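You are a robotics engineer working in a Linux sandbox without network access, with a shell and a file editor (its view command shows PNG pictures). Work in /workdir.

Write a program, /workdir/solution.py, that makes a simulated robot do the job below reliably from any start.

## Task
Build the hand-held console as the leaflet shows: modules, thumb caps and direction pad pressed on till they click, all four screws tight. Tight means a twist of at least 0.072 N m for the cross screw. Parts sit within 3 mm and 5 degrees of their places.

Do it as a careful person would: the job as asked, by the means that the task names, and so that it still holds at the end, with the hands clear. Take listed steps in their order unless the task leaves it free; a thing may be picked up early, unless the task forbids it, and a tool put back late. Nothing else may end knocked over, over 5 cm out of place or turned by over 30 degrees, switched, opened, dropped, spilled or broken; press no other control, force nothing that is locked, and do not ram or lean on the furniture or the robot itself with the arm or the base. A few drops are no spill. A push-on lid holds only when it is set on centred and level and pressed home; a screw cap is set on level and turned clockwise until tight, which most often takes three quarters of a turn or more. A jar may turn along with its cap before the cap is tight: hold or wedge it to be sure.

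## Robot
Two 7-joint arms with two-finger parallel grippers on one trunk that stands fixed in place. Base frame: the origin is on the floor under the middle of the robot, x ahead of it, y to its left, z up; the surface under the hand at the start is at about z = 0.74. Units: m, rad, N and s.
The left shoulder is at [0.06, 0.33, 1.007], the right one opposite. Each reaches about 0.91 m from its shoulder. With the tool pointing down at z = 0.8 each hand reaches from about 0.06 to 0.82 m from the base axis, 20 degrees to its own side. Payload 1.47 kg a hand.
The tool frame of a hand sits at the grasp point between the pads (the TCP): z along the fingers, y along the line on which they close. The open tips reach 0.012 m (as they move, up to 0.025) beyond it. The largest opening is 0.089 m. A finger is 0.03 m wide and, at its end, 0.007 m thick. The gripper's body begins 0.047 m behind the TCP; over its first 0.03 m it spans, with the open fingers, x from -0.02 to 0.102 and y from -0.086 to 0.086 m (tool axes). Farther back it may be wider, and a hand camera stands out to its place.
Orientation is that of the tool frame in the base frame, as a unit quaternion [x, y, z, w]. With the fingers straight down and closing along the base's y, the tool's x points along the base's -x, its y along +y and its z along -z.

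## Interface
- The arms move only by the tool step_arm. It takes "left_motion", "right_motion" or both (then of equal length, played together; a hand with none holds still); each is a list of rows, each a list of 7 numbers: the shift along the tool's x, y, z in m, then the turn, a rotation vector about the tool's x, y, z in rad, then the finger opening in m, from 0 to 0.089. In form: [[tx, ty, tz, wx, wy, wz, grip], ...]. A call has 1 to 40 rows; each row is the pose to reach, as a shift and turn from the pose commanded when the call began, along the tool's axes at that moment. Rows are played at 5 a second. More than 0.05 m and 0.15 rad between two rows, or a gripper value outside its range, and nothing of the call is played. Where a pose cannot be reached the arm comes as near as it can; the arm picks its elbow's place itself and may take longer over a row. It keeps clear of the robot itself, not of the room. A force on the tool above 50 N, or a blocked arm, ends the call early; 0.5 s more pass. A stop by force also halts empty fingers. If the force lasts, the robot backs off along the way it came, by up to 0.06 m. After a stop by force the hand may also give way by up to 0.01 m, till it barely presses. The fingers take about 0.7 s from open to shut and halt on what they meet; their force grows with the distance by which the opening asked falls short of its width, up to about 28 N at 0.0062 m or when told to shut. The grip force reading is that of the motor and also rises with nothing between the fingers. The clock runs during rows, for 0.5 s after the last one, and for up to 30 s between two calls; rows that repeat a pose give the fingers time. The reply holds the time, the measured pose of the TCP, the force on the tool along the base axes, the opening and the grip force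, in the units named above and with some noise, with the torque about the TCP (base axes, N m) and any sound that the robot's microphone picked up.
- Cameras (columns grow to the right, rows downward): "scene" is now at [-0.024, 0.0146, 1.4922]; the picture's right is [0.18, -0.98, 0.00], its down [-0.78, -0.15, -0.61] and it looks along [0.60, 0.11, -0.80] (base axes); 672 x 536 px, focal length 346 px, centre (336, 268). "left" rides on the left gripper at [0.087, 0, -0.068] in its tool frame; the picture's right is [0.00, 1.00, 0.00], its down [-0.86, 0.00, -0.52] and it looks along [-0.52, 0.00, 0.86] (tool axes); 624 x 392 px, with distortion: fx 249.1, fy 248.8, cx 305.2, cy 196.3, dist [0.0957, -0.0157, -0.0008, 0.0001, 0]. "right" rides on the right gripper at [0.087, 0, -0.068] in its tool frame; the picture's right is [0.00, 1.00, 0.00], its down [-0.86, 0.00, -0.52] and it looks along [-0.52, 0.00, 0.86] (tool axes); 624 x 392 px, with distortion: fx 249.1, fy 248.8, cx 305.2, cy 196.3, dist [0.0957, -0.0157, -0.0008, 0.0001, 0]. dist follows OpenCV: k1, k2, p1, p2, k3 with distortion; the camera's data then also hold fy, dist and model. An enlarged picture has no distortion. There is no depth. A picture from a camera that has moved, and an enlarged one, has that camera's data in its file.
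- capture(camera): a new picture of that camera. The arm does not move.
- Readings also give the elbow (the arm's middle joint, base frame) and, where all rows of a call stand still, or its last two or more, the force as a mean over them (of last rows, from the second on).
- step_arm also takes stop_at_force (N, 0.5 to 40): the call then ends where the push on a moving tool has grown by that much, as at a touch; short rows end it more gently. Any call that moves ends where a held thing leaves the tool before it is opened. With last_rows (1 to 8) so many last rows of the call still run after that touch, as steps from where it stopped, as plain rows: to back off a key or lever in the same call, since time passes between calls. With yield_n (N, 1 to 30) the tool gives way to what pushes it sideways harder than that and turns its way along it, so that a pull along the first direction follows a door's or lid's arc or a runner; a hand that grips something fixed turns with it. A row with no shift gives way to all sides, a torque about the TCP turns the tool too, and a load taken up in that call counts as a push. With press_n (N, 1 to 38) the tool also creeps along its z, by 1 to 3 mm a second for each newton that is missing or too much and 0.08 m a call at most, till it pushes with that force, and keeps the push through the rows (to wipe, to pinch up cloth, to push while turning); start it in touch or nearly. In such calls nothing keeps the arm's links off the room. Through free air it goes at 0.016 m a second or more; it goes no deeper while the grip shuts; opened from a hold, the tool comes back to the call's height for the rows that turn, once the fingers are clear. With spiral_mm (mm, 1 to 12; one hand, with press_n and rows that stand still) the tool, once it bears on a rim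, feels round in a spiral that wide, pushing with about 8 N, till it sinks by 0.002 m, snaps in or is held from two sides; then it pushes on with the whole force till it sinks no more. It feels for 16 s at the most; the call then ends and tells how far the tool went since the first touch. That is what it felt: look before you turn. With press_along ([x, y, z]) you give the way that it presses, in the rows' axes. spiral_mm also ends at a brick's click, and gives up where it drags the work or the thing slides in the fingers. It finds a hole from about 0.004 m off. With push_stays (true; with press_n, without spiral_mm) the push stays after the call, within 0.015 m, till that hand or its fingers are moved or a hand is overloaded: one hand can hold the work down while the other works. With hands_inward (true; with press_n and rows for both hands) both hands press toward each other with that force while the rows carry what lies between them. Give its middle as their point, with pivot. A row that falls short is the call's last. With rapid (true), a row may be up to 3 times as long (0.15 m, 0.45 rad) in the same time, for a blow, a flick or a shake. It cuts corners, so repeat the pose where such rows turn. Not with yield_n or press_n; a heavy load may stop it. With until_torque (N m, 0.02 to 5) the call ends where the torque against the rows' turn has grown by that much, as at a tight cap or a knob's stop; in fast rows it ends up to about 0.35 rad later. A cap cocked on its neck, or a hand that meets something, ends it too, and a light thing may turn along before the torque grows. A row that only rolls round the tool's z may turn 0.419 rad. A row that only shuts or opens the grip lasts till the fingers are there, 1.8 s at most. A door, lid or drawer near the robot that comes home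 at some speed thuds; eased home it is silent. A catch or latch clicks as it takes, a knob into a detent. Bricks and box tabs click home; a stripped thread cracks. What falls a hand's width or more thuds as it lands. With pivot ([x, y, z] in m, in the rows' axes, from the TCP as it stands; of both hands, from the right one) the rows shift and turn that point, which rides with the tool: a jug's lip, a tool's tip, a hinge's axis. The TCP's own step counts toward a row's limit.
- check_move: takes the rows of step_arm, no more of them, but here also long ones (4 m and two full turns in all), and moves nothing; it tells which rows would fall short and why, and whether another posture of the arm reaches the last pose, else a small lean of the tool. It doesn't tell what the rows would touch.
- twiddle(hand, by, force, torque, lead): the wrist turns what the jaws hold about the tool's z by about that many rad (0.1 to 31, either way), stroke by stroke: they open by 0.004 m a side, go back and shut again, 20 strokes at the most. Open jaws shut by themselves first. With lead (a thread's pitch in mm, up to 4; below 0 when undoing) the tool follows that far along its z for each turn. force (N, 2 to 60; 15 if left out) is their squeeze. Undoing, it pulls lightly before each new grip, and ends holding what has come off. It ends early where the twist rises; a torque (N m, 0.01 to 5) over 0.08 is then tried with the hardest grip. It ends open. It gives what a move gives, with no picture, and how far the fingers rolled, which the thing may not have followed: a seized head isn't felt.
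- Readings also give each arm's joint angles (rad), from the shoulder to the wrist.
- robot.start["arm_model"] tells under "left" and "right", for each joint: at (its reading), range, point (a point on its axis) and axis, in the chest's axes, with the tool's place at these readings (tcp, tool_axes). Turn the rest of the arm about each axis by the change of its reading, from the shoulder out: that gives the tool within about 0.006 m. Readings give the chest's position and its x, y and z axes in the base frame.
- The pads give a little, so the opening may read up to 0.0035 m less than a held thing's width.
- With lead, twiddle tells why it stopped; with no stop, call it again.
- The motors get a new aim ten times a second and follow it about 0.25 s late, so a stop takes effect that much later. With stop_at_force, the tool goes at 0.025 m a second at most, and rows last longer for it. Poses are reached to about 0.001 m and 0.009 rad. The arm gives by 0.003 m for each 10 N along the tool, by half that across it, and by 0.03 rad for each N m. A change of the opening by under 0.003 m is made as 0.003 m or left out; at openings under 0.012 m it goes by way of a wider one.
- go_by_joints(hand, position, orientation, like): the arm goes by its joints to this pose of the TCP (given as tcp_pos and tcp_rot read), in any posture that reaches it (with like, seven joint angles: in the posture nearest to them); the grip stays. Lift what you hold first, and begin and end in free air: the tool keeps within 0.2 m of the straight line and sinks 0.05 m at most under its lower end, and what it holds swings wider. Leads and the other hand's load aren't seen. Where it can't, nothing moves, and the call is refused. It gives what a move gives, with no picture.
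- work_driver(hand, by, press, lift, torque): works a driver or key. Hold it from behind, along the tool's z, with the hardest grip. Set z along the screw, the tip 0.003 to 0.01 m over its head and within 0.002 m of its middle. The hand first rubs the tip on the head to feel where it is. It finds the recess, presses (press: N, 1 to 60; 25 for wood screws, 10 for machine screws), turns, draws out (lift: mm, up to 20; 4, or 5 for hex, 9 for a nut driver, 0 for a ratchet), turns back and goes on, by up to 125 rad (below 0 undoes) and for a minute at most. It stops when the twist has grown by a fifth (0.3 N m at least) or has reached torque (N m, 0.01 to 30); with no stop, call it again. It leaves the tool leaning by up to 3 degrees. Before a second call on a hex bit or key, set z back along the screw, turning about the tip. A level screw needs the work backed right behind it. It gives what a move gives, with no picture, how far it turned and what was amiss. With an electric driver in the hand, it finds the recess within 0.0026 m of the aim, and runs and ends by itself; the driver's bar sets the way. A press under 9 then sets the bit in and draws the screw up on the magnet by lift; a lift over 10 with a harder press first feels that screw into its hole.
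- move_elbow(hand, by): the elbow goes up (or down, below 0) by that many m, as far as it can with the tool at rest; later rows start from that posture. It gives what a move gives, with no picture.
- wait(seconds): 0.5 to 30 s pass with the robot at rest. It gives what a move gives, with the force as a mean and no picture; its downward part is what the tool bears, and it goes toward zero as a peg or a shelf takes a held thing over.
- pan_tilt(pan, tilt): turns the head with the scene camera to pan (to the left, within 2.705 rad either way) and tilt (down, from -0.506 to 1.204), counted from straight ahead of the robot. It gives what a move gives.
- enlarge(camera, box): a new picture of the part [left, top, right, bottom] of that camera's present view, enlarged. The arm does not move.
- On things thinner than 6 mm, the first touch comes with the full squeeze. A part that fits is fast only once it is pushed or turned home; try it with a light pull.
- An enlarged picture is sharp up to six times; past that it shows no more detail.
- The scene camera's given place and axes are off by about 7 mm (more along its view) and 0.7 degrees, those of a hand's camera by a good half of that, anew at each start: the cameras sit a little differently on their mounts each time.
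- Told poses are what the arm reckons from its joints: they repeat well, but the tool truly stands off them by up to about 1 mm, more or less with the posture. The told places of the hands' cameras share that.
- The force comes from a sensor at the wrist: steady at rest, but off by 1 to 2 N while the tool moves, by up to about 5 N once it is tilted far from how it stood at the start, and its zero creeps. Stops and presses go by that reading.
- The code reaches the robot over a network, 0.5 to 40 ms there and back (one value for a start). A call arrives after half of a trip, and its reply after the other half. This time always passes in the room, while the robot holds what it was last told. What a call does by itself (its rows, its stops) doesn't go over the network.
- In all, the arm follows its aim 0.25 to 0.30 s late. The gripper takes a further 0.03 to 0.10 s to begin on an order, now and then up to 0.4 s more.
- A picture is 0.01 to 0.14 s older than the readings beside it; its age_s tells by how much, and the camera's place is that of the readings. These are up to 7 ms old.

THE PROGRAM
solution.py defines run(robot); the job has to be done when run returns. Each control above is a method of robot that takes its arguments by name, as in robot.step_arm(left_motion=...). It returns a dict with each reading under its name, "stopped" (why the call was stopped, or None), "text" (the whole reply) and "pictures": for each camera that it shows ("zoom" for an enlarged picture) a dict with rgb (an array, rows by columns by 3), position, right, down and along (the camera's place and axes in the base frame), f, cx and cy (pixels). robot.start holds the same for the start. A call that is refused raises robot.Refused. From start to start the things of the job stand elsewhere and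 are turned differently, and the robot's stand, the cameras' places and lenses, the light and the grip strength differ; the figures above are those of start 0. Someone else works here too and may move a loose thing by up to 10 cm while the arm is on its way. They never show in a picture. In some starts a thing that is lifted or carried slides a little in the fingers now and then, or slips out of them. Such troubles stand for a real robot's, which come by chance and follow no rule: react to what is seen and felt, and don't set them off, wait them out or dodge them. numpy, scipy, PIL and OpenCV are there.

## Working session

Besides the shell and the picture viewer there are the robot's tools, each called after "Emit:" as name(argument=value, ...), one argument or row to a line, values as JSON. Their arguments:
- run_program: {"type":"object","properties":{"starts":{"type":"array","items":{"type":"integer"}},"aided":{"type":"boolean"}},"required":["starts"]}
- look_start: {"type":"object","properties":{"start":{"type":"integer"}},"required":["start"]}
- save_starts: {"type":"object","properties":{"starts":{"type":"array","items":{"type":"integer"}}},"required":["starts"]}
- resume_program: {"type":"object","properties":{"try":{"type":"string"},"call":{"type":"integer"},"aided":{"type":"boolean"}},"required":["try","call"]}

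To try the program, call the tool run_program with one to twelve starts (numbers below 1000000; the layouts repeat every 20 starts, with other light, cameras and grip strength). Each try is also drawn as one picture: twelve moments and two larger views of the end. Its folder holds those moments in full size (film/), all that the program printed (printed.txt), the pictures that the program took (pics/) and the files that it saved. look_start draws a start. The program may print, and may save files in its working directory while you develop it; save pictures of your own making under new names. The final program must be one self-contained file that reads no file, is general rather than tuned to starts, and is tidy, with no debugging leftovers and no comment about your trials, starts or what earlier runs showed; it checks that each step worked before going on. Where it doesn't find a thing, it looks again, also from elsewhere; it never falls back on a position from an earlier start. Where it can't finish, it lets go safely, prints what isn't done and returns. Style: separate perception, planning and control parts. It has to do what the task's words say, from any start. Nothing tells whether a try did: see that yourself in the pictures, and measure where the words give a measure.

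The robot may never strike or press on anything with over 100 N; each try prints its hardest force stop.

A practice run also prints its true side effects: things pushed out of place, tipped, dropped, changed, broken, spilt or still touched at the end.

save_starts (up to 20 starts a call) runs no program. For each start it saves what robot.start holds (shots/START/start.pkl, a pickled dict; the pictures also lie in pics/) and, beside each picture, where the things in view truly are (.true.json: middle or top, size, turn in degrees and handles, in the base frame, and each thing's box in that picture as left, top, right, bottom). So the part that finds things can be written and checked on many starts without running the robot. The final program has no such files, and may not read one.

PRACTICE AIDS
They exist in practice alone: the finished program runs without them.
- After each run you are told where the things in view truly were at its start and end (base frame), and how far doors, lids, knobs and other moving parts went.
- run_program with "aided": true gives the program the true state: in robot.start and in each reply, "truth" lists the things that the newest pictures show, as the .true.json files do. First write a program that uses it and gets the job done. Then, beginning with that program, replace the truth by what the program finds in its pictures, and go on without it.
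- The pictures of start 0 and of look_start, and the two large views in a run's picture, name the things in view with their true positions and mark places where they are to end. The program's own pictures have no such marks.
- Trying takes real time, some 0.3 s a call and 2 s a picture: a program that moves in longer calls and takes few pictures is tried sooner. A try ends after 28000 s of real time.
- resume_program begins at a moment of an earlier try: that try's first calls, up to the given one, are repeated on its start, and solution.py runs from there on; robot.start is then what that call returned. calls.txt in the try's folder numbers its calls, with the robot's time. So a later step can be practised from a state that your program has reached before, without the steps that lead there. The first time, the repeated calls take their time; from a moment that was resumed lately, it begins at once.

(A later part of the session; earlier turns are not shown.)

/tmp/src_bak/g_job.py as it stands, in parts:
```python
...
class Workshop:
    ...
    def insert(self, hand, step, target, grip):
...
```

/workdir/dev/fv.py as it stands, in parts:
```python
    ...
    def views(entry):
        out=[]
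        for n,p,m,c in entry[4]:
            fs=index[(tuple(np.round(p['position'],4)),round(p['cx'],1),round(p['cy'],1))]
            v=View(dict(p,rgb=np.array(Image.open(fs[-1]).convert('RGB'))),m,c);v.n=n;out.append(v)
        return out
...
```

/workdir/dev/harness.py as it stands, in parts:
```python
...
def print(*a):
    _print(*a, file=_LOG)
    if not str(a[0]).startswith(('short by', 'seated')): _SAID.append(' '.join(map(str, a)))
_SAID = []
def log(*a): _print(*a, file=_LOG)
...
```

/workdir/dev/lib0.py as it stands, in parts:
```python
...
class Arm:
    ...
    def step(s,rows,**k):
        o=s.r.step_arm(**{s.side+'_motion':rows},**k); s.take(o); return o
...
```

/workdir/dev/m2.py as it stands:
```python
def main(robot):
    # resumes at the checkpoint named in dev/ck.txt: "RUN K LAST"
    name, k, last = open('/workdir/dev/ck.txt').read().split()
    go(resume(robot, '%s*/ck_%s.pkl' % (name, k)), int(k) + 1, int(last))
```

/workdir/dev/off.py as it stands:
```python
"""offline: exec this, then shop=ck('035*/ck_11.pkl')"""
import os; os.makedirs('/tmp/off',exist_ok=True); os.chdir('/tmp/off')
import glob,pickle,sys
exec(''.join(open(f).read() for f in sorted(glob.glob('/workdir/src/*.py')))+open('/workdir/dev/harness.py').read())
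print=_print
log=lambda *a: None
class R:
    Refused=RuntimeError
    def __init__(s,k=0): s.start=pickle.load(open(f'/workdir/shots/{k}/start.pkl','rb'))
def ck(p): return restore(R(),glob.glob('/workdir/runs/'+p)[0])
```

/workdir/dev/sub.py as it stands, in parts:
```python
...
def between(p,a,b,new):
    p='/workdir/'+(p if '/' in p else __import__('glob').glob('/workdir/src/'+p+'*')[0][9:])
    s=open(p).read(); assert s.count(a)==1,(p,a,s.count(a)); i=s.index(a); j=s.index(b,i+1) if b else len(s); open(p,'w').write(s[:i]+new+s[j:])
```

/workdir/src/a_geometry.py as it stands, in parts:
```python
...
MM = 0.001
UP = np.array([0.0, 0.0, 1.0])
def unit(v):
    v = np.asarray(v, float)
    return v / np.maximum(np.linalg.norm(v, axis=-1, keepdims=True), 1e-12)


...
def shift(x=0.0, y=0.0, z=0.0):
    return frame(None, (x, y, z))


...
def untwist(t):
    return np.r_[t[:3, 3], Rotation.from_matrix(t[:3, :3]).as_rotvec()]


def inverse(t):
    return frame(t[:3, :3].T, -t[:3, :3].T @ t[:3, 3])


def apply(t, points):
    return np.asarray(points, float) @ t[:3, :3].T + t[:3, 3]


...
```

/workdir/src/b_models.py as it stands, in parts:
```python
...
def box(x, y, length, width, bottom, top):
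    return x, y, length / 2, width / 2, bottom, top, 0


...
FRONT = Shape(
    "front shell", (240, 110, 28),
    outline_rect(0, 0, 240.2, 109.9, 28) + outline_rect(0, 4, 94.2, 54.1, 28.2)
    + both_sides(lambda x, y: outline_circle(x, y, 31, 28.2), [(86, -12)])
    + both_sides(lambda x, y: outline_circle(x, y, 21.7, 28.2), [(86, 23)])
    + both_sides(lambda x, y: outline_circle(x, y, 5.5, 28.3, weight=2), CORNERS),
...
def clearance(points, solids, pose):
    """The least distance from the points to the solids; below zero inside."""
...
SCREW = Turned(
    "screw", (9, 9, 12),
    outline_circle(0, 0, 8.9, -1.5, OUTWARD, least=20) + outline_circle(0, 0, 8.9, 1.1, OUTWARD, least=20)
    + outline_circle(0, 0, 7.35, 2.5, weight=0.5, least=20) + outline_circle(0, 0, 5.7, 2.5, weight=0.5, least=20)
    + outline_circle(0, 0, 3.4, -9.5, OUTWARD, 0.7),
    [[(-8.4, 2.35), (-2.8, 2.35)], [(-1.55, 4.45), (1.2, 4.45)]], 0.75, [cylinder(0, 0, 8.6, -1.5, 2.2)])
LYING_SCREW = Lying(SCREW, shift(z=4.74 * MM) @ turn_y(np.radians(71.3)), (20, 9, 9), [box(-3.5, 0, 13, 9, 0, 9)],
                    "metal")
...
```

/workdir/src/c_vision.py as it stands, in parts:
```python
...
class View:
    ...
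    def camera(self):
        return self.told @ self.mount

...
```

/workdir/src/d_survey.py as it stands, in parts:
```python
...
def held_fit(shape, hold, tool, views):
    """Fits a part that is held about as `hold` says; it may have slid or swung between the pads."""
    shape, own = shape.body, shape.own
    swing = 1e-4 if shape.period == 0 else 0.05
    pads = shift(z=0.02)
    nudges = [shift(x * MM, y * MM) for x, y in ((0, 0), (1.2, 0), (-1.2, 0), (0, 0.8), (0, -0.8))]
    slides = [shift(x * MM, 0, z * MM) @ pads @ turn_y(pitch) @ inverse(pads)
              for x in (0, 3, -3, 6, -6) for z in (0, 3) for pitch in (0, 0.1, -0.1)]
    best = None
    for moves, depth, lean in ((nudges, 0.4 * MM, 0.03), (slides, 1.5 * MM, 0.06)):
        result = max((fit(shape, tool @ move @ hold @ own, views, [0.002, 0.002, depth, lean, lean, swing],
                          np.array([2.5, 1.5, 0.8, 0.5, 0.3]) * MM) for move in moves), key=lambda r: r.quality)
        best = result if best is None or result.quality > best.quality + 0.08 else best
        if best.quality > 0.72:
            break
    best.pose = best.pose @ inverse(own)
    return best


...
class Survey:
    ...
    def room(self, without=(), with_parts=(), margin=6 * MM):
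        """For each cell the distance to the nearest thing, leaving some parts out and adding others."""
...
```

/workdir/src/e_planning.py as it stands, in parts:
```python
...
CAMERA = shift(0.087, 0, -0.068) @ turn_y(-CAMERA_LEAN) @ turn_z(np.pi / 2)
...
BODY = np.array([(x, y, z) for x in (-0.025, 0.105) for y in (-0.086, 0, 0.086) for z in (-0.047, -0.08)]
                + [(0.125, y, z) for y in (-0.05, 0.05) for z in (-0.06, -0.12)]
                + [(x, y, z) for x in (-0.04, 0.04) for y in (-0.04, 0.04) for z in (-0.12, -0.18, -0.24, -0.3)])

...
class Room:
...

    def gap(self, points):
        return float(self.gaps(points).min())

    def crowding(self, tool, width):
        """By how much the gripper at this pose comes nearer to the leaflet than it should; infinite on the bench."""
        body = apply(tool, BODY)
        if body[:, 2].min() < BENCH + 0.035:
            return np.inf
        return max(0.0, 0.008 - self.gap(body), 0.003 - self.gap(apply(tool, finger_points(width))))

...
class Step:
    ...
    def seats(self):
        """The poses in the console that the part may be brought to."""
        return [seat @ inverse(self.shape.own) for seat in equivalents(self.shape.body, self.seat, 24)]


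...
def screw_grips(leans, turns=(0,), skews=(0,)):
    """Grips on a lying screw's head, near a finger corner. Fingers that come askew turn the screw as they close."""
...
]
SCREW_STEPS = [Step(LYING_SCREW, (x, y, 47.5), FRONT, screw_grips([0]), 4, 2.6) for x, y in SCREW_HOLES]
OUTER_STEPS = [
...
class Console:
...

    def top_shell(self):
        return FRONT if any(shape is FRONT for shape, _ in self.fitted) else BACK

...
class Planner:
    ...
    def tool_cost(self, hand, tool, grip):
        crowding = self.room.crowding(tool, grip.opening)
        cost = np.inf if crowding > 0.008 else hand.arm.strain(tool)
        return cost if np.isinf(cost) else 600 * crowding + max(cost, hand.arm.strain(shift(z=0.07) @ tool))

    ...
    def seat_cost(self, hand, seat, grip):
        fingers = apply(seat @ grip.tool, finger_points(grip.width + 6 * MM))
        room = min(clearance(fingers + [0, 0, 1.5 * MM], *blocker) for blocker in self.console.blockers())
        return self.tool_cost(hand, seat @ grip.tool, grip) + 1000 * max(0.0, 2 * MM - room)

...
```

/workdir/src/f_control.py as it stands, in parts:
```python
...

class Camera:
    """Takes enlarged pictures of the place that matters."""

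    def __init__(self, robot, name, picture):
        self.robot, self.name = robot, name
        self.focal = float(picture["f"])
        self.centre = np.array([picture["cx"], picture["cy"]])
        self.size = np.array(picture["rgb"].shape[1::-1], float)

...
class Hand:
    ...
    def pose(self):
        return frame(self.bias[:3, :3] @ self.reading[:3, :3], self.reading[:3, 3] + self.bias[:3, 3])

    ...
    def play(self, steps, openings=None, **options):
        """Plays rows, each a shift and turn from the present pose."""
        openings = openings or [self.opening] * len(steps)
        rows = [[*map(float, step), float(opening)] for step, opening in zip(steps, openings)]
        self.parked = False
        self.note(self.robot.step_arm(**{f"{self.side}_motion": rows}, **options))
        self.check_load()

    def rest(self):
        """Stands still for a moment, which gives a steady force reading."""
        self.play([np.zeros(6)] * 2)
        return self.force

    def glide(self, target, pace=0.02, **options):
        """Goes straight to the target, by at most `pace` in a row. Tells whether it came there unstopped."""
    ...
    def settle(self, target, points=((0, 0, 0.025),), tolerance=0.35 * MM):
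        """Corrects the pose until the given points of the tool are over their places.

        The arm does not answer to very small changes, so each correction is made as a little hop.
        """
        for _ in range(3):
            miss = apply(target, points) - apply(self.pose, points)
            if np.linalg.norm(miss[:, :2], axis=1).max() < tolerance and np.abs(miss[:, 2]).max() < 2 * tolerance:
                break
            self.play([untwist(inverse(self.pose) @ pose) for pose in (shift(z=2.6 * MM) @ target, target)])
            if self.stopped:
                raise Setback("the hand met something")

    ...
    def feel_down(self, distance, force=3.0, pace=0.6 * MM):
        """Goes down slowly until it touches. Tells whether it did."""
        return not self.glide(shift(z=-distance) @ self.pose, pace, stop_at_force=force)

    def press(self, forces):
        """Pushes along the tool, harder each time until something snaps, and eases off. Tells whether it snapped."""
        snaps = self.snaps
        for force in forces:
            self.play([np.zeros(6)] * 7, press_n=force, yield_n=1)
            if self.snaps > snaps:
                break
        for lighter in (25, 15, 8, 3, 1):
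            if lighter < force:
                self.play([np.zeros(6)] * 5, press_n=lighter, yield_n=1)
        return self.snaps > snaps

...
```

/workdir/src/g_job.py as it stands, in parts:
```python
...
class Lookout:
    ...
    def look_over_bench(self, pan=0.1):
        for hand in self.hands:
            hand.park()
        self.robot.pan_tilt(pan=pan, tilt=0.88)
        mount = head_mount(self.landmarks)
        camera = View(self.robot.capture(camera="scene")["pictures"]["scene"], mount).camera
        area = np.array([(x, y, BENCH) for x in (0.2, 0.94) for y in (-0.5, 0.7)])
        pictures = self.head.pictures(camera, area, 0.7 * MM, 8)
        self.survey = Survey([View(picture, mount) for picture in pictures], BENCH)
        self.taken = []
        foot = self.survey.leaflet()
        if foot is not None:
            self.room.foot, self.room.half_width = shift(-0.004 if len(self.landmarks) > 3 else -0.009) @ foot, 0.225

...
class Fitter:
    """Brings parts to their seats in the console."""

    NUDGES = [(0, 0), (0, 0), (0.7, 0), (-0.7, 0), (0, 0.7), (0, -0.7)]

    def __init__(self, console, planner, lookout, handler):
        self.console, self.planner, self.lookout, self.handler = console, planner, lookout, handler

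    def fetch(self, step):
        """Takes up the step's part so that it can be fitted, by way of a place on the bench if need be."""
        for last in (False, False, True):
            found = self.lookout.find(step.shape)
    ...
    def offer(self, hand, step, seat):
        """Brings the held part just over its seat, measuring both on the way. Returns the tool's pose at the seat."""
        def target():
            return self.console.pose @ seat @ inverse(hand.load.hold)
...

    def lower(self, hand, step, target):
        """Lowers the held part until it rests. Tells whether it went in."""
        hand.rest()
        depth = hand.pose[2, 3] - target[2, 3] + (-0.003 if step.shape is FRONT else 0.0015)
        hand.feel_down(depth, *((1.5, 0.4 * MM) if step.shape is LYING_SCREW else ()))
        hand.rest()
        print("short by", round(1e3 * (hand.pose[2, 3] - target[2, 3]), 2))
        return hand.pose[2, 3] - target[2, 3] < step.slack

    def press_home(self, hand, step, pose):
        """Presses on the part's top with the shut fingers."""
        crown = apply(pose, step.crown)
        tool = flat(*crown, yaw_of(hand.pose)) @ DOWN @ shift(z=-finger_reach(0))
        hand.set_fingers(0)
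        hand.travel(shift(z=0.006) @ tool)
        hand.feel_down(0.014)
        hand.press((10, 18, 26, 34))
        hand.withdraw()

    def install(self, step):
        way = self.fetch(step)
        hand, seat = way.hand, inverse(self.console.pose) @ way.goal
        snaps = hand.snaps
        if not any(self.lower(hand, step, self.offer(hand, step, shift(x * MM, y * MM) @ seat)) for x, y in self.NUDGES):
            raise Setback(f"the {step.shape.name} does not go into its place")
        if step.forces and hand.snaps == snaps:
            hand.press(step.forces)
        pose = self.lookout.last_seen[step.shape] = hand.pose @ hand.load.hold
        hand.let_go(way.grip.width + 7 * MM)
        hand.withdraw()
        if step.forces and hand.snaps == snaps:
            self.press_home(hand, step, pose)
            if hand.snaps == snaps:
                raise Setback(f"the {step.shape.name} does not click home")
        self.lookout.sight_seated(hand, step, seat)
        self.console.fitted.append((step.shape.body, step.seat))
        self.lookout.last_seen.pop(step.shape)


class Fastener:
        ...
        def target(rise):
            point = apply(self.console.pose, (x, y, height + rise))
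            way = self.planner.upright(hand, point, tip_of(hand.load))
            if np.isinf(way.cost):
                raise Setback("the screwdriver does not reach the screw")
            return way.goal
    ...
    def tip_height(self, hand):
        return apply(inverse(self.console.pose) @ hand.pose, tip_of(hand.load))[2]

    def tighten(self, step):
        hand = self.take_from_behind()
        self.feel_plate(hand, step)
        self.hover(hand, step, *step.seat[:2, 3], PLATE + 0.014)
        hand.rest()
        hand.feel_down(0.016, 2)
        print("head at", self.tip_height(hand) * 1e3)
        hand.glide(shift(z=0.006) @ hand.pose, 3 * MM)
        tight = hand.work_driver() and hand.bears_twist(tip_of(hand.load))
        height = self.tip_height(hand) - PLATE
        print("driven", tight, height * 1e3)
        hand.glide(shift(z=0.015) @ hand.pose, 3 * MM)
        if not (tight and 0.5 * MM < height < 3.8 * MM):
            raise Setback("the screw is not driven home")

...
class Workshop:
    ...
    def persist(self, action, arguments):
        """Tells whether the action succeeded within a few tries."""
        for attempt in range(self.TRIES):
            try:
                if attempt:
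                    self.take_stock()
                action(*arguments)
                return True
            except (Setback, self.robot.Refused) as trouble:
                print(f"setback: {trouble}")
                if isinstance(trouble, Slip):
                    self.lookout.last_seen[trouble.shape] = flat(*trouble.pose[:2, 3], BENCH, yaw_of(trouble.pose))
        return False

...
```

```bash
cd /workdir; python3 - <<'E'
import sys; sys.path.insert(0,'dev'); from sub import *
sub('e_','''                + [(x, y, z) for x in (-0.04, 0.04) for y in (-0.04, 0.04) for z in (-0.12, -0.18, -0.24, -0.3)])''',
'''                + [(0.056 * np.cos(a), 0.056 * np.sin(a), z) for a in np.arange(12) * np.pi / 6
                   for z in (-0.077, -0.12, -0.18, -0.24, -0.3)])''')
sub('e_','BENCH + 0.035:','BENCH + 0.031:')
sub('e_','''        crowding = self.room.crowding(tool, grip.opening)
''','''        crowding = max(self.room.crowding(tool, grip.opening), 0.006 - self.console.gap(apply(tool, BODY)))
''')
sub('e_','''    def top_shell(self):''','''    def gap(self, points):
        """How far the points are from the console and from all that stands out of it."""
        outline = np.array([box(0, 0, 0.24, 0.11, 0, 0.051)])
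        return np.inf if self.pose is None else clearance(points, outline, self.pose)

    def top_shell(self):''')
sub('e_','(x, y, 47.5), FRONT, screw_grips([0]), 4, 2.6)','(x, y, 48.2), FRONT, screw_grips([0]), 3.3, 1.6)')
sub('f_','''            self.play([untwist(inverse(self.pose) @ pose) for pose in (shift(z=2.6 * MM) @ target, target)])
''','''            over = shift(z=2.6 * MM) @ target
            if np.linalg.norm(untwist(inverse(self.pose) @ over)[3:]) > 0.1:
                self.glide(over)
            self.play([untwist(inverse(self.pose) @ pose) for pose in (over, target)])
''')
sub('f_','''    def press(self, forces):''','''    def tug(self, free):
        """Pulls lightly at what it holds, given the force that this gave in free air. Tells whether it is fast."""
        start = self.pose
        self.glide(shift(z=2.2 * MM) @ start)
        fast = self.rest()[2] < free[2] - 1.3
        print("tug", self.force - free)
        if fast:
            self.glide(start)
        return fast

    def press(self, forces):''')
sub('d_','''    best.pose = best.pose @ inverse(own)
    return best
''','''    if shape is SCREW:
        sight = unit(best.pose[:3, 3] - views[0].eye)
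        best.pose[:3, 3] -= sight * (sight @ (best.pose - tool @ hold @ own)[:3, 3])
    best.pose = best.pose @ inverse(own)
    return best
''')
sub('d_','''it may have slid or swung between the pads."""''','''it may have slid or swung between the pads.

    A screw is too small to show how far off it is, so its distance from the camera is kept.
    """''')
between('g_','''    def lower(self, hand, step, target):''','''    def press_home(''','''    def lower(self, hand, step, target):
        """Lowers the held part until it rests. Tells whether it went in."""
        def short():
            return hand.pose[2, 3] - target[2, 3]
        free, is_screw = hand.rest(), step.shape is LYING_SCREW
        for _ in range(3):
            before = short()
            hand.feel_down(before + (-0.003 if step.shape is FRONT else 0.0015), *((1.5, 0.4 * MM) if is_screw else ()))
            hand.rest()
            print("short by", round(1e3 * short(), 2))
            if short() < step.slack or before - short() < 0.4 * MM:
                break
        early = short() - step.entry
        if is_screw and hand.tug(free):
            return True
        if is_screw and short() > step.slack + 2.2 * MM:
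            sight = unit(hand.load.hold[:3, 3] - CAMERA[:3, 3])
            hand.load.hold = shift(*sight * early / -(hand.pose[2, :3] @ sight)) @ hand.load.hold
        return not is_screw and (short() < step.slack or hand.tug(free))

''')
sub('g_','''        if not any(self.lower(hand, step, self.offer(hand, step, shift(x * MM, y * MM) @ seat)) for x, y in self.NUDGES):
''','''        across = (seat @ way.grip.tool)[:3, 1]
        nudges = [shift(*(x * np.cross(UP, across) + y * across) * MM) for x, y in self.NUDGES]
        if not any(self.lower(hand, step, self.offer(hand, step, nudge @ seat)) for nudge in nudges):
            hand.arm.barred.append(hand.pose)
''')
sub('g_','NUDGES = [(0, 0), (0, 0), (0.7, 0), (-0.7, 0), (0, 0.7), (0, -0.7)]','NUDGES = [(0, 0), (0, 0), (0.9, 0), (-0.9, 0), (0, 0.7), (0, -0.7)]')
sub('g_','''        for attempt in range(self.TRIES):
''','''        for hand in self.hands:
            hand.arm.barred.clear()
        for attempt in range(self.TRIES):
''')
sub('dev/harness.py',"startswith(('short by', 'seated'))","startswith(('short by', 'seated', 'tug'))")
E
./mk m2; python3 - <<'E'
exec(open('/workdir/dev/off.py').read())
for name in('040_start0/ck_8.pkl','040_start3/ck_9.pkl'):
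    shop=ck(name)
    for h in shop.hands: a=h.arm;a.barred=[];a.posts=np.array([a.shoulder,a.shoulder*[1,-1,1],a.shoulder*[-1,0,1]])[:,:2]
    for st in SCREW_STEPS:
        out=[]
        for h in shop.hands:
            c=[min(shop.planner.seat_cost(h,shop.console.pose@s,g) for g in st.grips[:1]) for s in st.seats()]
            out.append(h.side[0]+' '+''.join('.' if np.isinf(x) else str(min(9,int(x))) for x in c))
        print((shop.console.pose@st.seat)[:2,3],out)
E
```

```text
[0.53 0.22] ['l 0011....110..........000', 'r .....1001...............']
[ 0.61 -0.  ] ['l ......20000...........1.', 'r ......21.210000.........']
[0.52 0.  ] ['l ..1..1100001............', 'r ..000011..110000........']
[0.62 0.22] ['l 00011..................0', 'r .....11.................']
[0.42 0.07] ['l 00.....0000........11000', 'r 100000............211..1']
[0.36 0.3 ] ['l .........11111..........', 'r ........................']
[0.45 0.29] ['l ..011...11000112........', 'r ..00....................']
[0.33 0.08] ['l 111...2...............11', 'r 1100001.................']
```

```bash
cd /workdir; echo "041_start0 11 99" > dev/ck.txt; sed -i 's/^    go(resume/    Workshop.TRIES = 3\n    go(resume/' dev/m2.py; ./mk m2
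```

```text
(no output)
```

Emit:
resume_program(
  try="041_start0",
  call=836,
)

```text
start 0: the program ran to its end; ended at 1541 s after 515 calls; force stops 0; side effects: none; picture: runs/042_start0/film.png
truly, at the start (base frame, m): beige back shell middle [0.573, 0.107, 0.76], turned -92.0 degrees; silver flat battery middle [0.385, -0.046, 0.745], turned 127.0 degrees; green main board middle [0.687, 0.122, 0.77], turned -90.0 degrees; black screen middle [0.632, 0.345, 0.757], turned -59.0 degrees; teal front shell middle [0.445, 0.411, 0.754], turned -63.0 degrees; round speaker middle [0.665, -0.201, 0.744], turned 134.0 degrees; round speaker middle [0.461, -0.31, 0.744], turned 36.0 degrees; blue processor module middle [0.424, 0.12, 0.747], turned -41.0 degrees; red amplifier module middle [0.542, -0.322, 0.747], turned -96.0 degrees; black thumb cap middle [0.591, -0.218, 0.748], turned -160.0 degrees; black thumb cap middle [0.413, -0.238, 0.748], turned -40.0 degrees; orange direction pad middle [0.518, -0.083, 0.747], turned 12.0 degrees; cross screw middle [0.656, -0.18, 0.744], turned 110.0 degrees; cross screw middle [0.765, -0.036, 0.744], turned -73.0 degrees; cross screw middle [0.606, -0.064, 0.744], turned 72.0 degrees; screw block middle [0.654, -0.085, 0.747], turned -90.0 degrees
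truly, at the end (base frame, m): beige back shell middle [0.525, 0.448, 0.76], turned -87.0 degrees; green main board middle [0.53, 0.448, 0.769], turned -87.0 degrees; black screen middle [0.53, 0.448, 0.774], turned -87.0 degrees; teal front shell middle [0.526, 0.449, 0.769], turned -87.0 degrees; black thumb cap middle [0.591, -0.218, 0.748], turned -160.0 degrees; black thumb cap middle [0.413, -0.238, 0.748], turned -40.0 degrees; orange direction pad middle [0.518, -0.083, 0.747], turned 12.0 degrees; cross screw middle [0.565, 0.561, 0.785], turned 135.0 degrees; cross screw middle [0.676, 0.039, 0.744], turned -115.0 degrees; processor chip middle [0.524, 0.715, 0.749], turned -90.0 degrees; panel trestle middle [0.514, -0.787, 0.755], turned -90.0 degrees; black memory chip middle [0.524, 0.63, 0.745], turned 0.0 degrees
setback: the console is no longer where it was
setback: the screw does not go into its place
head at 40.281469677307555
driven False -9.930920440128464
setback: the screw is not driven home
setback: the console is not to be seen
setback: the console is not to be seen
FAILED 13 tighten a screw
```

```bash
cd /workdir; grep -n "TASK\|CHECK\|setback\|short by\|^seated\|^tug" runs/042_start0/log.txt | cut -c1-60 | sed 's/  */ /g' | tr '\n' ';'; echo; awk '/> lower/{f=1} f' runs/042_start0/log.txt | head -22 | cut -c1-190 | sed 's/  */ /g'
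```

```text
1:TASK 12 fit the screw;74:setback: the console is no longer where it was;133:short by 0.84;136:tug [-0.4 -0.3 0.2];153:short by 1.86;156:short by 1.76;159:tug [ 0.1 0.1 -0.1];176:short by 4.3;179:short by 4.3;182:tug [0.4 0. 0.4];199:short by -0.54;202:tug [-0.2 -0.2 0.1];217:short by -0.5;220:tug [ 0. -0.1 -0.2];237:short by 0.24;240:tug [-0.2 -0.2 -0.8];241:setback: the screw does not go into its place;304:short by 0.09;307:tug [ 0.4 -0.4 0. ];324:short by 1.89;327:short by -0.51;330:tug [-0.3 0. -0.3];346:short by 0.87;349:tug [-0.1 -0.3 -2.6];358:seated screw [-0.65 -0.28 0.6 3.97 31.29 -0.1 ] 0.96;359:CHECKPOINT 12 call 1161;360:TASK 13 tighten a screw;461:setback: the screw is not driven home;479:setback: the console is not to be seen;497:setback: the console is not to be seen;
> lower left screw (625.3 239.0 805.7 yaw -107.9 tilt 107.8) [281s]
 #956 t1123 r0.5 step l 2x[0. 0. 0. 0. 0. 0. 1.] p [624.7 239.5 811.6] F [ 0.8 -0.4 -0.1] M [ 90. 80. -170.] w8.8 g28 
 #957 t1126 r2.9 step l 18x[-6.8 -0.01 2.17 0. 0. 0. 1. ] {'stop_at_force': 1.5} p [624.9 239.7 806.8] F [ 0.5 0.4 -1.8] M [ 40. 60. -120.] w8.8 g28 stopped in row 11 (left
 #958 t1126 r1.3 step l 2x[0. 0. 0. 0. 0. 0. 1.] p [624.9 239.7 806.8] F [ 0.2 0.5 -2.4] M [ 50. 50. -90.] w8.8 g28 
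short by 0.84
 #959 t1127 r1.0 step l 1x[ 2.09 0. -0.67 0. 0. 0. 1. ] p [624.6 239.2 808.6] F [ 0.6 -0.5 -3.2] M [ 100. 90. -140.] w8.8 g28 
 #960 t1128 r1.0 step l 2x[0. 0. 0. 0. 0. 0. 1.] p [624.8 239.6 809.4] F [ 0.4 -0.7 0.1] M [ 130. 60. -130.] w8.8 g28 
tug [-0.4 -0.3 0.2]
> offer left screw (-106.3 44.5 46.7 yaw -15.0 tilt 71.3) [288s]
 #961 t1129 r0.7 step l 2x[25.42 0.02 -8.14 0. 0. 0. 1. ] p [624.5 239.3 836.5] F [ 0.8 -0.5 -0.1] M [ 110. 80. -170.] w8.8 g28 
 #962 t1130 r0.5 step l 2x[ 2.54 0.37 -31.31 2.01 -2.17 4.2 1. ] p [632.4 267. 848. ] F [ 0.5 -1.2 -0.2] M [ 110. 70. -150.] w8.8 g28 
 held_fit screw [963] (627.7 246.5 828.9 yaw -107.3 tilt 71.4) q0.90 s32 moved [ 0.08 0.05 0.06 0.8 -2.52 2.5 ]
 track front shell [964, 965] (571.2 114.4 753.8 yaw -92.0 tilt 0.1) q0.95 s123 moved [ 0.06 0.15 -0.56 0.49 1.34 0.53]
 #966 t1132 r0.7 step l 2x[-2.59 -0.18 31.22 0.85 -2.62 -1.52 1. ] p [625. 240.6 835.9] F [ 1.2 -0.7 -0.1] M [ 110. 100. -220.] w8.8 g28 
 #967 t1133 r0.7 step l 3x[-19.98 0.68 8.26 0.77 8.04 -3.99 1. ] {'stop_at_force': 5} p [623.4 238.6 814.2] F [ 0.5 -0.7 -0.4] M [ 80. 70. -140.] w8.8 g28 
 held_fit screw [968] (618.2 218.0 795.1 yaw -107.0 tilt 70.8) q0.74 s27 moved [ 0.22 -0. 0.1 -0.15 -11.96 -0.48]
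 settle_fit front shell [964, 965, 969, 970] (571.1 114.1 753.5 yaw -92.0 tilt 0.0) q0.76 s174 moved [ 0.28 -0.13 -0.3 -0.84 -0.89 0.77]
 #971 t1134 r0.6 step l 2x[-4.03 -0.73 0.07 2.66 8.78 -0.58 1. ] p [624.2 238.8 810. ] F [ 1.2 -0.2 -0.5] M [ 30. 120. -220.] w8.8 g28 
 #972 t1135 r0.6 step l 2x[ 0.11 -0.03 -0.8 -3.8 -1.34 6.03 1. ] p [624.2 239.7 811.2] F [ 0.8 -0.2 -0.2] M [ 70. 80. -160.] w8.8 g28 
 #973 t1136 r0.7 step l 2x[-0.79 -0.29 0.38 0.94 2.26 -4.37 1. ] p [624.6 239.9 810.3] F [ 0.9 -0.2 -0.2] M [ 70. 90. -180.] w8.8 g28 
> lower left screw (625.3 238.7 805.0 yaw -107.2 tilt 107.2) [296s]
 #974 t1137 r0.9 step l 2x[0. 0. 0. 0. 0. 0. 1.] p [624.5 239.9 810.3] F [ 0.7 -0.4 -0.2] M [ 80. 80. -160.] w8.8 g28 
```

View /workdir/runs/042_start0/film.png

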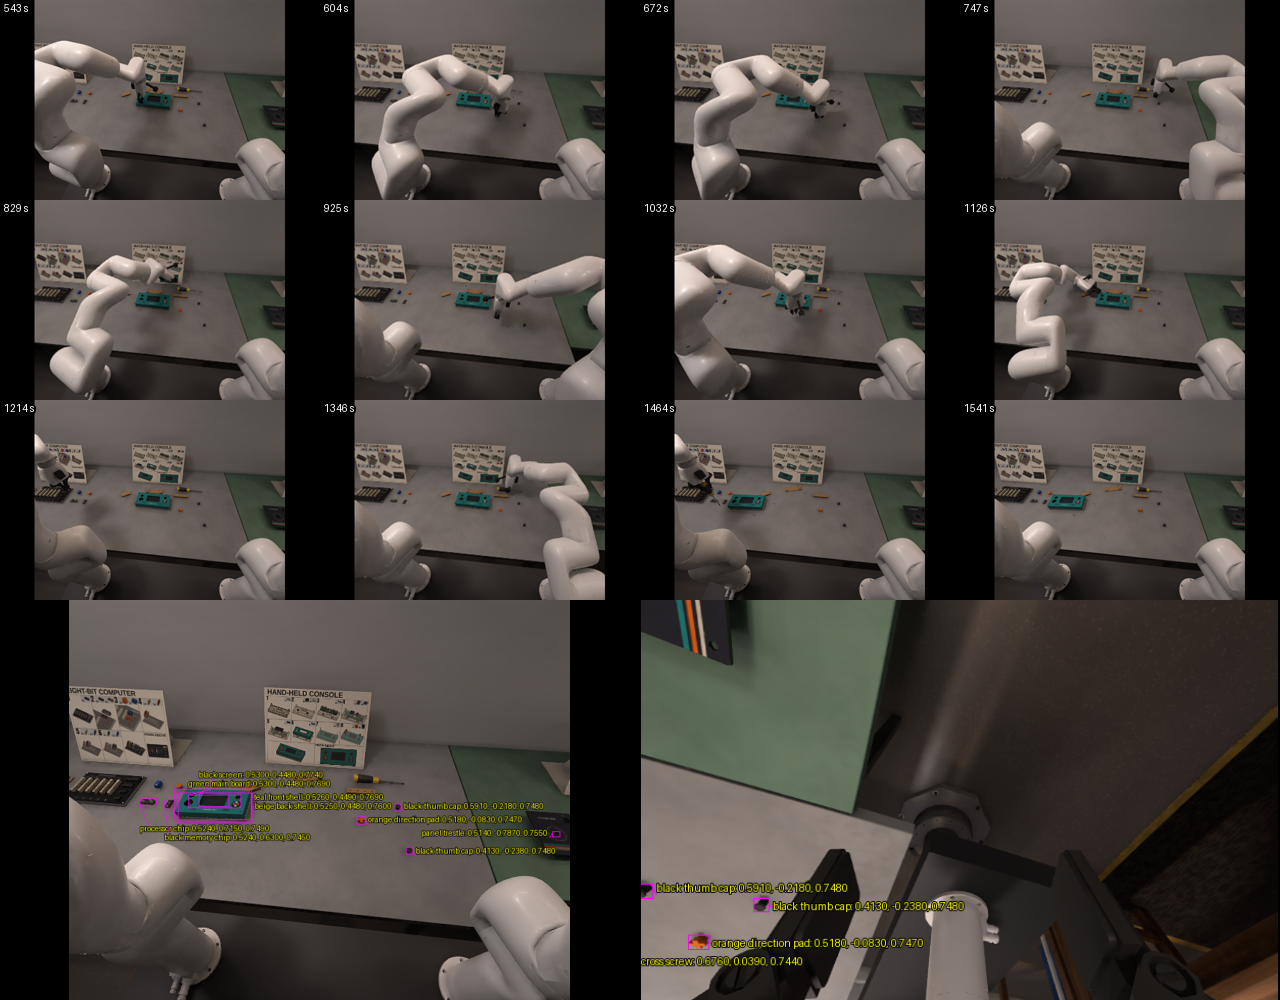

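```bash
cd /workdir; sed -n '360,466p' runs/042_start0/log.txt | awk '/pass_over/{f=1} f' | sed 's/  */ /g; s/ r[0-9.]* / /; s/{.stop_at_force.: \([0-9.]*\)}/sf\1/' | cut -c1-210 | grep -v "go_b"
```

```text
> pass_over right left (480.1 70.8 930.5 yaw 90.2 tilt 50.2) (0.0 0.0 74.5 yaw 0.0 tilt 180.0) [470s]
 #1194 t1358 step l 2x[ 0. 0. 0. 0. 0. 0. 60.] p [ 478.1 205.8 1042.8] F [ 0.7 -0.2 -0.4] M [ 50. 100. -110.] w60.1 g0 
 #1195 t1358 step l 1x[ 0.06 0.28 0.25 -0.45 -1.03 -1.64 60. ] p [ 478.1 205.8 1042.7] F [ 0.5 -0.2 -0.4] M [ 40. 80. -90.] w60.1 g0 
 blade_fit [1196, 1197] q0.79 c0.07 tip moved [-2.27 -2.73 0.03]
 #1198 t1360 step l 5x[-1.68 3.05 40.28 -1.37 -2.88 -3.19 60. ] p [ 481.2 173.5 1017.4] F [ 0.4 -0.5 -0.8] M [ 20. 70. -70.] w60.1 g0 
 blade_fit [1199, 1200, 1201] q0.89 c0.09 tip moved [-0.05 -0.11 0.04]
 #1202 t1364 step l 12x[-0.44 -0.23 59.52 3.11 -2.18 2.06 60. ] sf4 p [481.7 126.9 980.1] F [ 0.3 0. -0.5] M [ 20. 60. -50.] w60.1 g0 
 #1203 t1365 step l 2x[0. 0. 0. 0. 0. 0. 0.] p [481.6 127.5 979.9] F [ 0.1 0.2 -0.3] M [ 20. 80. -80.] w33.7 g28 
 #1204 t1366 step r 2x[ 0. 0. 0. 0. 0. 0. 53.4] p [480.1 74.9 952.7] F [-0.1 -0.3 0.9] M [-50. -20. -30.] w53.2 g0 
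 #1205 t1369 step r 9x[ 0. -0. -80. 0. 0. 0. 53.4] p [ 479.7 26.9 1017.6] F [-0.2 0. 0.6] M [-60. -40. -60.] w53.2 g0 
> feel_plate left screw [481s]
> hover left screw [481s]
 track front shell [1210, 1211] (573.0 115.8 753.8 yaw -92.2 tilt 0.4) q0.82 s127 moved [ 0.1 -0.3 -1.01 4.87 -5.33 4.81]
 blade_fit [1212] q0.93 c0.12 tip moved [-0. -1.13 0.02]
 #1213 t1377 step l 1x[ 0.06 -0.44 -0.11 -2.57 0.07 1.46 0. ] p [529.1 214.6 983.2] F [ 0.9 -0.3 -1.7] M [ 60. 130. 0.] w33.7 g26 
 #1214 t1378 step l 2x[ 0.5 -0.41 13.87 -2.33 2.06 1.46 0. ] sf5 p [529.7 215.4 969.4] F [ 1. -0.6 -1.4] M [110. 150. 0.] w33.7 g27 
 track front shell [1215, 1216] (572.2 115.8 754.2 yaw -92.3 tilt 0.8) q0.93 s137 moved [ 0.07 -0.89 0.4 -12.58 -5.54 -1.67]
 blade_fit [1217] q0.97 c0.13 tip moved [0.01 0.03 0. ]
 #1218 t1380 step l 2x[-0.45 0.34 0.3 6.09 -2.24 2.33 0. ] p [529. 214.9 969.3] F [ 0.9 -0.1 -1.4] M [ 30. 140. 10.] w33.7 g27 
 #1219 t1380 step l 2x[0. 0. 0. 0. 0. 0. 0.] p [529. 215.1 969.2] F [ 1. -0.3 -1.3] M [ 60. 150. 10.] w33.7 g27 
 #1220 t1384 step l 34x[ 0.02 0.07 20. 0. 0. 0. 0. ] sf2 p [529.2 215.3 961.5] F [ 0.6 -0.3 -0.2] M [80. 80. 0.] w33.7 g27 stopped in row 16 (left hand): the force on the tool changed by as much as was asked; t
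 #1221 t1386 step l 6x[ -0.02 -0.06 -17. 0. 0. 0. 0. ] p [529.3 215.4 978.6] F [ 0.7 -0.1 -1.1] M [ 30. 110. 0.] w33.7 g27 
> hover left screw [491s]
 #1222 t1387 step l 1x[-0.01 -0.02 -6.44 0. 0. 0. 0. ] p [529.3 215.6 985.6] F [ 0.9 -0.4 -1.5] M [ 80. 130. 0.] w33.7 g27 
 #1223 t1388 step l 1x[ -2.79 -13.75 -3.77 -3.83 -1.08 -37.36 0. ] p [529.7 229.1 988.4] F [ 1.1 -0.5 -1.5] M [ 90. 170. 0.] w33.7 g27 
 track front shell [1224, 1225] (572.2 115.8 754.4 yaw -92.5 tilt 0.7) q0.89 s147 moved [ 0. 0.06 0.19 -11.48 -2.64 -3.65]
 blade_fit [1226] q0.89 c0.10 tip moved [-0.8 -0.04 0.03]
 #1227 t1389 step l 1x[ 1.02 -0.47 3.19 6.16 -2.66 -1.42 0. ] p [531.1 229.4 985.5] F [ 0.7 -0.3 -1.5] M [ 60. 100. 0.] w33.7 g27 
 #1228 t1390 step l 1x[-0.26 0.16 7.51 -3.36 2.37 6.75 0. ] sf5 p [530.2 229.6 978.4] F [ 0.9 -0.2 -1.6] M [ 50. 130. 10.] w33.7 g27 
 track front shell [1229, 1230] (572.1 115.9 754.3 yaw -92.5 tilt 0.5) q0.90 s138 moved [-0.13 -0.09 -0.16 -7.82 -2.27 -0.94]
 blade_fit [1231] q0.88 c0.11 tip moved [-0.16 0.04 0.01]
 #1232 t1391 step l 2x[ 0.83 -0.04 2.38 -2.15 -0.55 -1.2 0. ] p [531.3 229.5 975.1] F [ 0.7 -0.6 -1. ] M [100. 110. 10.] w33.7 g27 
 #1233 t1392 step l 2x[0. 0. 0. 0. 0. 0. 0.] p [531.2 229.6 975.4] F [ 0.9 -0.5 -1.1] M [ 90. 140. 10.] w33.7 g27 
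 #1234 t1398 step l 27x[-0.01 0.03 16. 0. 0. 0. 0. ] sf2 p [531. 229.2 960.3] F [ 0.7 -0.5 -1.3] M [100. 200. 0.] w33.7 g27 
head at 40.281469677307555
 #1235 t1399 step l 2x[-0.01 -0.01 -6. 0. 0. 0. 0. ] p [531.2 229.6 965.5] F [ 0.9 -0.1 -1.7] M [ 30. 140. 0.] w33.7 g26 
 #1236 t1422 work l [ 0.02 0.04 0.18 2.05 0.01 1.04 -1.08] {'by': 60, 'press': 10, 'lift': 4, 'torque': 0.12} p [529. 231.7 952.4] F [ 0.7 -0.5 -0.1] M [ 40. 100. 70.] w33.7 g28 turned: 0.314 | stopped: the twi
 #1237 t1424 step l 8x[0. 0. 0. 0. 0. 0. 0.] {'press_n': 10} p [529.7 231.3 952.1] F [-1.4 0.1 9.3] M [100. 450. 70.] w33.7 g28 
 #1238 t1425 step l 4x[ 0. 0. 0. 0. 0. 18. 0.] {'press_n': 10, 'pivot': [0.00035702240743155575, 0.00015398789709780106, 0.1793054551689527]} p [530.3 231.1 952.2] F [-1. -0.1 8.9] M [130. 410. 70.] w33.7 g27 
 #1239 t1426 step l 4x[ 0. 0. 0. 0. 0. 18. 0.] {'press_n': 10, 'pivot': [0.00035702240743155575, 0.00015398789709780106, 0.1793054551689527]} p [529.5 230.8 952.3] F [-1. 0. 9.5] M [130. 460. 70.] w33.7 g27 
 #1240 t1428 step l 4x[ 0. 0. 0. 0. 0. 18. 0.] {'press_n': 10, 'pivot': [0.00035702240743155575, 0.00015398789709780106, 0.1793054551689527]} p [530.3 230.5 951.9] F [-1. 0.3 9.6] M [ 70. 420. 70.] w33.7 g28 
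 #1241 t1429 step l 4x[ 0. 0. 0. 0. 0. 18. 0.] {'press_n': 10, 'pivot': [0.00035702240743155575, 0.00015398789709780106, 0.1793054551689527]} p [529.6 230.8 951.9] F [-0.4 0. 8.9] M [140. 450. 60.] w33.7 g27 
 #1242 t1430 step l 4x[ 0. 0. 0. 0. 0. 18. 0.] {'press_n': 10, 'pivot': [0.00035702240743155575, 0.00015398789709780106, 0.1793054551689527]} p [529.9 230.8 951.9] F [-0.7 -0.1 8.7] M [120. 410. 70.] w33.7 g27 
 #1243 t1432 step l 4x[ 0. 0. 0. 0. 0. 18. 0.] {'press_n': 10, 'pivot': [0.00035702240743155575, 0.00015398789709780106, 0.1793054551689527]} p [530. 230.9 951.9] F [-0.6 -0.3 9. ] M [150. 310. 70.] w33.7 g27 
 #1244 t1433 step l 4x[ 0. 0. 0. 0. 0. 18. 0.] {'press_n': 10, 'pivot': [0.00035702240743155575, 0.00015398789709780106, 0.1793054551689527]} p [530.1 230.9 951.9] F [-1. 0.5 10.4] M [180. 380. 70.] w33.7 g28 
 #1245 t1435 step l 4x[ 0. 0. 0. 0. 0. 18. 0.] {'press_n': 10, 'pivot': [0.00035702240743155575, 0.00015398789709780106, 0.1793054551689527]} p [530.1 230.9 951.9] F [-0.5 -0.2 8.8] M [ 90. 330. 60.] w33.7 g28 
 #1246 t1436 step l 4x[ 0. 0. 0. 0. 0. 18. 0.] {'press_n': 10, 'pivot': [0.00035702240743155575, 0.00015398789709780106, 0.1793054551689527]} p [530.1 230.9 951.9] F [-0.6 -0.1 9. ] M [ 70. 320. 70.] w33.7 g26 
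 #1247 t1437 step l 4x[ 0. 0. 0. 0. 0. 18. 0.] {'press_n': 10, 'pivot': [0.00035702240743155575, 0.00015398789709780106, 0.1793054551689527]} p [530. 230.9 952.1] F [-0.4 -0.1 8.9] M [130. 370. 70.] w33.7 g27 
 #1248 t1439 step l 4x[ 0. 0. 0. 0. 0. 18. 0.] {'press_n': 10, 'pivot': [0.00035702240743155575, 0.00015398789709780106, 0.1793054551689527]} p [530. 231.2 952.1] F [-0.2 -0.9 9.1] M [140. 370. 50.] w33.7 g27 
 #1249 t1440 step l 4x[ 0. 0. 0. 0. 0. 18. 0.] {'press_n': 10, 'pivot': [0.00035702240743155575, 0.00015398789709780106, 0.1793054551689527]} p [530.4 231.5 952. ] F [-0.3 -1. 8.9] M [130. 360. 50.] w33.7 g27 
 #1250 t1441 step l 4x[ 0. 0. 0. 0. 0. 18. 0.] {'press_n': 10, 'pivot': [0.00035702240743155575, 0.00015398789709780106, 0.1793054551689527]} p [530.4 230.5 952.3] F [-0.4 -0.2 9. ] M [ 20. 350. 40.] w33.7 g26 
 #1251 t1443 step l 4x[ 0. 0. 0. 0. 0. 18. 0.] {'press_n': 10, 'pivot': [0.00035702240743155575, 0.00015398789709780106, 0.1793054551689527]} p [530.4 231. 952.3] F [-0.2 -0.5 9.1] M [ 60. 370. 40.] w33.7 g27 
 #1252 t1444 step l 4x[ 0. 0. 0. 0. 0. 18. 0.] {'press_n': 10, 'pivot': [0.00035702240743155575, 0.00015398789709780106, 0.1793054551689527]} p [530.5 231.4 952. ] F [-0.3 -0.7 8.9] M [110. 360. 30.] w33.7 g27 
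 #1253 t1446 step l 4x[ 0. 0. 0. 0. 0. 18. 0.] {'press_n': 10, 'pivot': [0.00035702240743155575, 0.00015398789709780106, 0.1793054551689527]} p [530.5 231.7 952. ] F [-0.3 -0.6 9. ] M [ 80. 380. 20.] w33.7 g27 
 #1254 t1447 step l 4x[ 0. 0. 0. 0. 0. 18. 0.] {'press_n': 10, 'pivot': [0.00035702240743155575, 0.00015398789709780106, 0.1793054551689527]} p [530.3 231.5 952. ] F [-0.6 0. 10.7] M [160. 400. 10.] w33.7 g27 
 #1255 t1448 step l 4x[ 0. 0. 0. 0. 0. 18. 0.] {'press_n': 10, 'pivot': [0.00035702240743155575, 0.00015398789709780106, 0.1793054551689527]} p [530.2 231.5 952. ] F [-0.3 -0.2 8.8] M [ 60. 350. 10.] w33.7 g27 
 #1256 t1450 step l 4x[ 0. 0. 0. 0. 0. 18. 0.] {'press_n': 10, 'pivot': [0.00035702240743155575, 0.00015398789709780106, 0.1793054551689527]} p [531.5 231.4 952.1] F [ 0.1 -0.1 10.1] M [160. 430. 10.] w33.7 g28
 #1257 t1451 step l 4x[ 0. 0. 0. 0. 0. 18. 0.] {'press_n': 10, 'pivot': [0.00035702240743155575, 0.00015398789709780106, 0.1793054551689527]} p [531.2 231.4 952.1] F [-0.1 -0.3 8.5] M [ 80. 290. 0.] w33.7 g27 
 #1258 t1452 step l 4x[ 0. 0. 0. 0. 0. 18. 0.] {'press_n': 10, 'pivot': [0.00035702240743155575, 0.00015398789709780106, 0.1793054551689527]} p [530.9 231.5 951.9] F [ 0.1 -0.4 8.5] M [100. 360. -10.] w33.7 g27
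 #1259 t1454 step l 4x[ 0. 0. 0. 0. 0. 18. 0.] {'press_n': 10, 'pivot': [0.00035702240743155575, 0.00015398789709780106, 0.1793054551689527]} p [530.7 231.2 951.9] F [-0.2 0.3 10.1] M [240. 420. -10.] w33.7 g27
 #1260 t1455 step l 4x[ 0. 0. 0. 0. 0. 18. 0.] {'press_n': 10, 'pivot': [0.00035702240743155575, 0.00015398789709780106, 0.1793054551689527]} p [530.9 231.2 951.9] F [-0.2 -0.3 9.7] M [130. 390. -30.] w33.7 g27
 #1261 t1456 step l 2x[ 0. 0. -2.5 0. 0. -20. 0. ] {'pivot': [0.00035702240743155575, 0.00015398789709780106, 0.1793054551689527]} p [529.9 231.7 952. ] F [ 0.8 -0.5 5.3] M [ 40. 100. -30.] w33.7 g27 
driven False -9.930920440128464
 #1262 t1458 step l 6x[ 0.19 -0.36 -14.99 0. 0. 0. 0. ] p [529.3 231.2 962. ] F [ 0.8 -0.9 -4.2] M [ 80. 150. -30.] w33.7 g27 
setback: the screw is not driven home
> take_stock [588s]
> clear_hands [588s]
 #1263 t1459 step l 2x[ 0.25 -0.3 -23.64 0. 0. 0. 0. ] p [529.5 231. 986.6] F [ 1. -0.1 -4.6] M [310. 280. -30.] w33.7 g27 
> look_over_bench [590s]
```

```bash
cd /workdir; python3 - <<'E'
import sys; sys.path.insert(0,'dev'); from sub import *
between('g_','''        early = short() - step.entry''','''    def press_home(''','''        early = short() - step.entry
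        if short() < step.slack or hand.tug(free):
            return True
        if is_screw:
            sight = unit(hand.load.hold[:3, 3] - CAMERA[:3, 3])
            hand.load.hold = shift(*sight * early / -(hand.pose[2, :3] @ sight)) @ hand.load.hold
        return False

''')
sub('g_','''        """Lowers the held part until it rests. Tells whether it went in."""''','''        """Lowers the held part until it rests. Tells whether it went in.

        Where a screw lands beside its hole, the height of the touch tells how far it is from the camera.
        """''')
sub('e_','screw_grips([0]), 3.3, 1.6)','screw_grips([0]), 3.3, 2.0)')
sub('g_','''        hand.feel_down(0.016, 2)
        print("head at", self.tip_height(hand) * 1e3)
        hand.glide(shift(z=0.006) @ hand.pose, 3 * MM)
''','''        on_head = hand.feel_down(0.0145, 2)
        print("head at", self.tip_height(hand) * 1e3)
        hand.glide(shift(z=0.006) @ hand.pose, 3 * MM)
        if not on_head:
            raise Undone(step)
''')
sub('f_','''class Camera:''','''class Undone(Exception):
    """A part that had been fitted is no longer in its seat."""

    def __init__(self, step):
        super().__init__(f"the {step.shape.name} is no longer in its place")
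        self.step = step


class Camera:''')
E
echo "040_start0 8 99" > dev/ck.txt; ./mk m2
```

```text
(no output)
```

Emit:
resume_program(
  try="040_start0",
  call=475,
)

```text
start 0: the program ran to its end; ended at 999 s after 392 calls; force stops 0; side effects: none; picture: runs/043_start0/film.png
truly, at the start (base frame, m): beige back shell middle [0.573, 0.107, 0.76], turned -92.0 degrees; silver flat battery middle [0.385, -0.046, 0.745], turned 127.0 degrees; green main board middle [0.687, 0.122, 0.77], turned -90.0 degrees; black screen middle [0.632, 0.345, 0.757], turned -59.0 degrees; teal front shell middle [0.445, 0.411, 0.754], turned -63.0 degrees; round speaker middle [0.665, -0.201, 0.744], turned 134.0 degrees; round speaker middle [0.461, -0.31, 0.744], turned 36.0 degrees; blue processor module middle [0.424, 0.12, 0.747], turned -41.0 degrees; red amplifier module middle [0.542, -0.322, 0.747], turned -96.0 degrees; black thumb cap middle [0.591, -0.218, 0.748], turned -160.0 degrees; black thumb cap middle [0.413, -0.238, 0.748], turned -40.0 degrees; orange direction pad middle [0.518, -0.083, 0.747], turned 12.0 degrees; cross screw middle [0.656, -0.18, 0.744], turned 110.0 degrees; cross screw middle [0.765, -0.036, 0.744], turned -73.0 degrees; cross screw middle [0.606, -0.064, 0.744], turned 72.0 degrees; screw block middle [0.654, -0.085, 0.747], turned -90.0 degrees
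truly, at the end (base frame, m): beige back shell middle [0.571, 0.111, 0.76], turned -92.0 degrees; green main board middle [0.575, 0.111, 0.769], turned -92.0 degrees; black screen middle [0.575, 0.111, 0.774], turned -92.0 degrees; teal front shell middle [0.571, 0.111, 0.769], turned -92.0 degrees; black thumb cap middle [0.591, -0.218, 0.748], turned -160.0 degrees; black thumb cap middle [0.413, -0.238, 0.748], turned -40.0 degrees; orange direction pad middle [0.518, -0.083, 0.747], turned 12.0 degrees; cross screw middle [0.619, 0.222, 0.785], turned 37.0 degrees; cross screw middle [0.522, 0.002, 0.785], turned -36.0 degrees; cross screw middle [0.613, 0.0, 0.785], turned -135.0 degrees; processor chip middle [0.524, 0.715, 0.749], turned -90.0 degrees; black memory chip middle [0.524, 0.63, 0.745], turned 0.0 degrees; panel trestle middle [0.514, -0.787, 0.755], turned -90.0 degrees
setback: the screw does not sit in its place
setback: the hand met something on its way down
setback: the hand met something on its way down
FAILED 12 fit the screw
```

```bash
cd /workdir; cat > sm <<'E'
#!/bin/bash
# sm RUN : one-line-per-task summary
grep -n "TASK\|CHECK\|setback\|short by\|^seated\|^tug\|^head at\|^driven\|REFUSED\|Error" $(ls -d runs/$1*)/log.txt | cut -c1-75 | sed 's/  */ /g; s/^[0-9]*:short by/sb/; s/^[0-9]*:CHECKPOINT [0-9]* call/ck/; s/^[0-9]*:seated [a-z ]*/seat/; s/fit the //; s/^[0-9]*:tug/tug/; s/:TASK/:T/' | tr '\n' ';' | sed 's/;\([0-9]*:T \)/\n\1/g' | tail -${2:-30}; echo
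E
cat > ln <<'E'
#!/bin/bash
# ln RUN from to [width] : compact full log lines
sed -n "$2,$3p" $(ls -d runs/$1*)/log.txt | sed 's/  */ /g; s/ r[0-9.]* / /; s/{.stop_at_force.: \([0-9.]*\)}/sf\1/; s/ tilt 0.0//; s/\[ /[/g; s/ \]/]/g; s/stopped in row \([0-9]*\).*/STOP\1/; s/, .pivot.*}/}/; s/0\. 0\. 0\. 0\. 0\. 0\./0/' | cut -c1-${4:-170}
E
chmod +x sm ln; ./sm 043
```

```text
1:T 9 screw;sb 1.09;seat[-0.33 0.25 0.29 4.1 21.7 0.39] 0.89;ck 530
58:T 10 screw;sb 0.66;seat[-0.24 0.3 0.62 0.65 32.94 -0.04] 0.92;ck 579
116:T 11 screw;sb 0.02;seat[-0.86 -0.03 1.81 -4.7 43.92 -0.06] 0.91;ck 671
216:T 12 screw;sb 2.41;sb 2.41;tug [ 0.1 0.3 -0.2];sb 7.52;tug [ 1.8 -0.8 -10.9];seat[ 0.03 0.04 -0.03 -44.82 42.41 0.24] 0.1;334:setback: the screw does not sit in its place;370:setback: the hand met something on its way down;408:setback: the hand met something on its way down;
```

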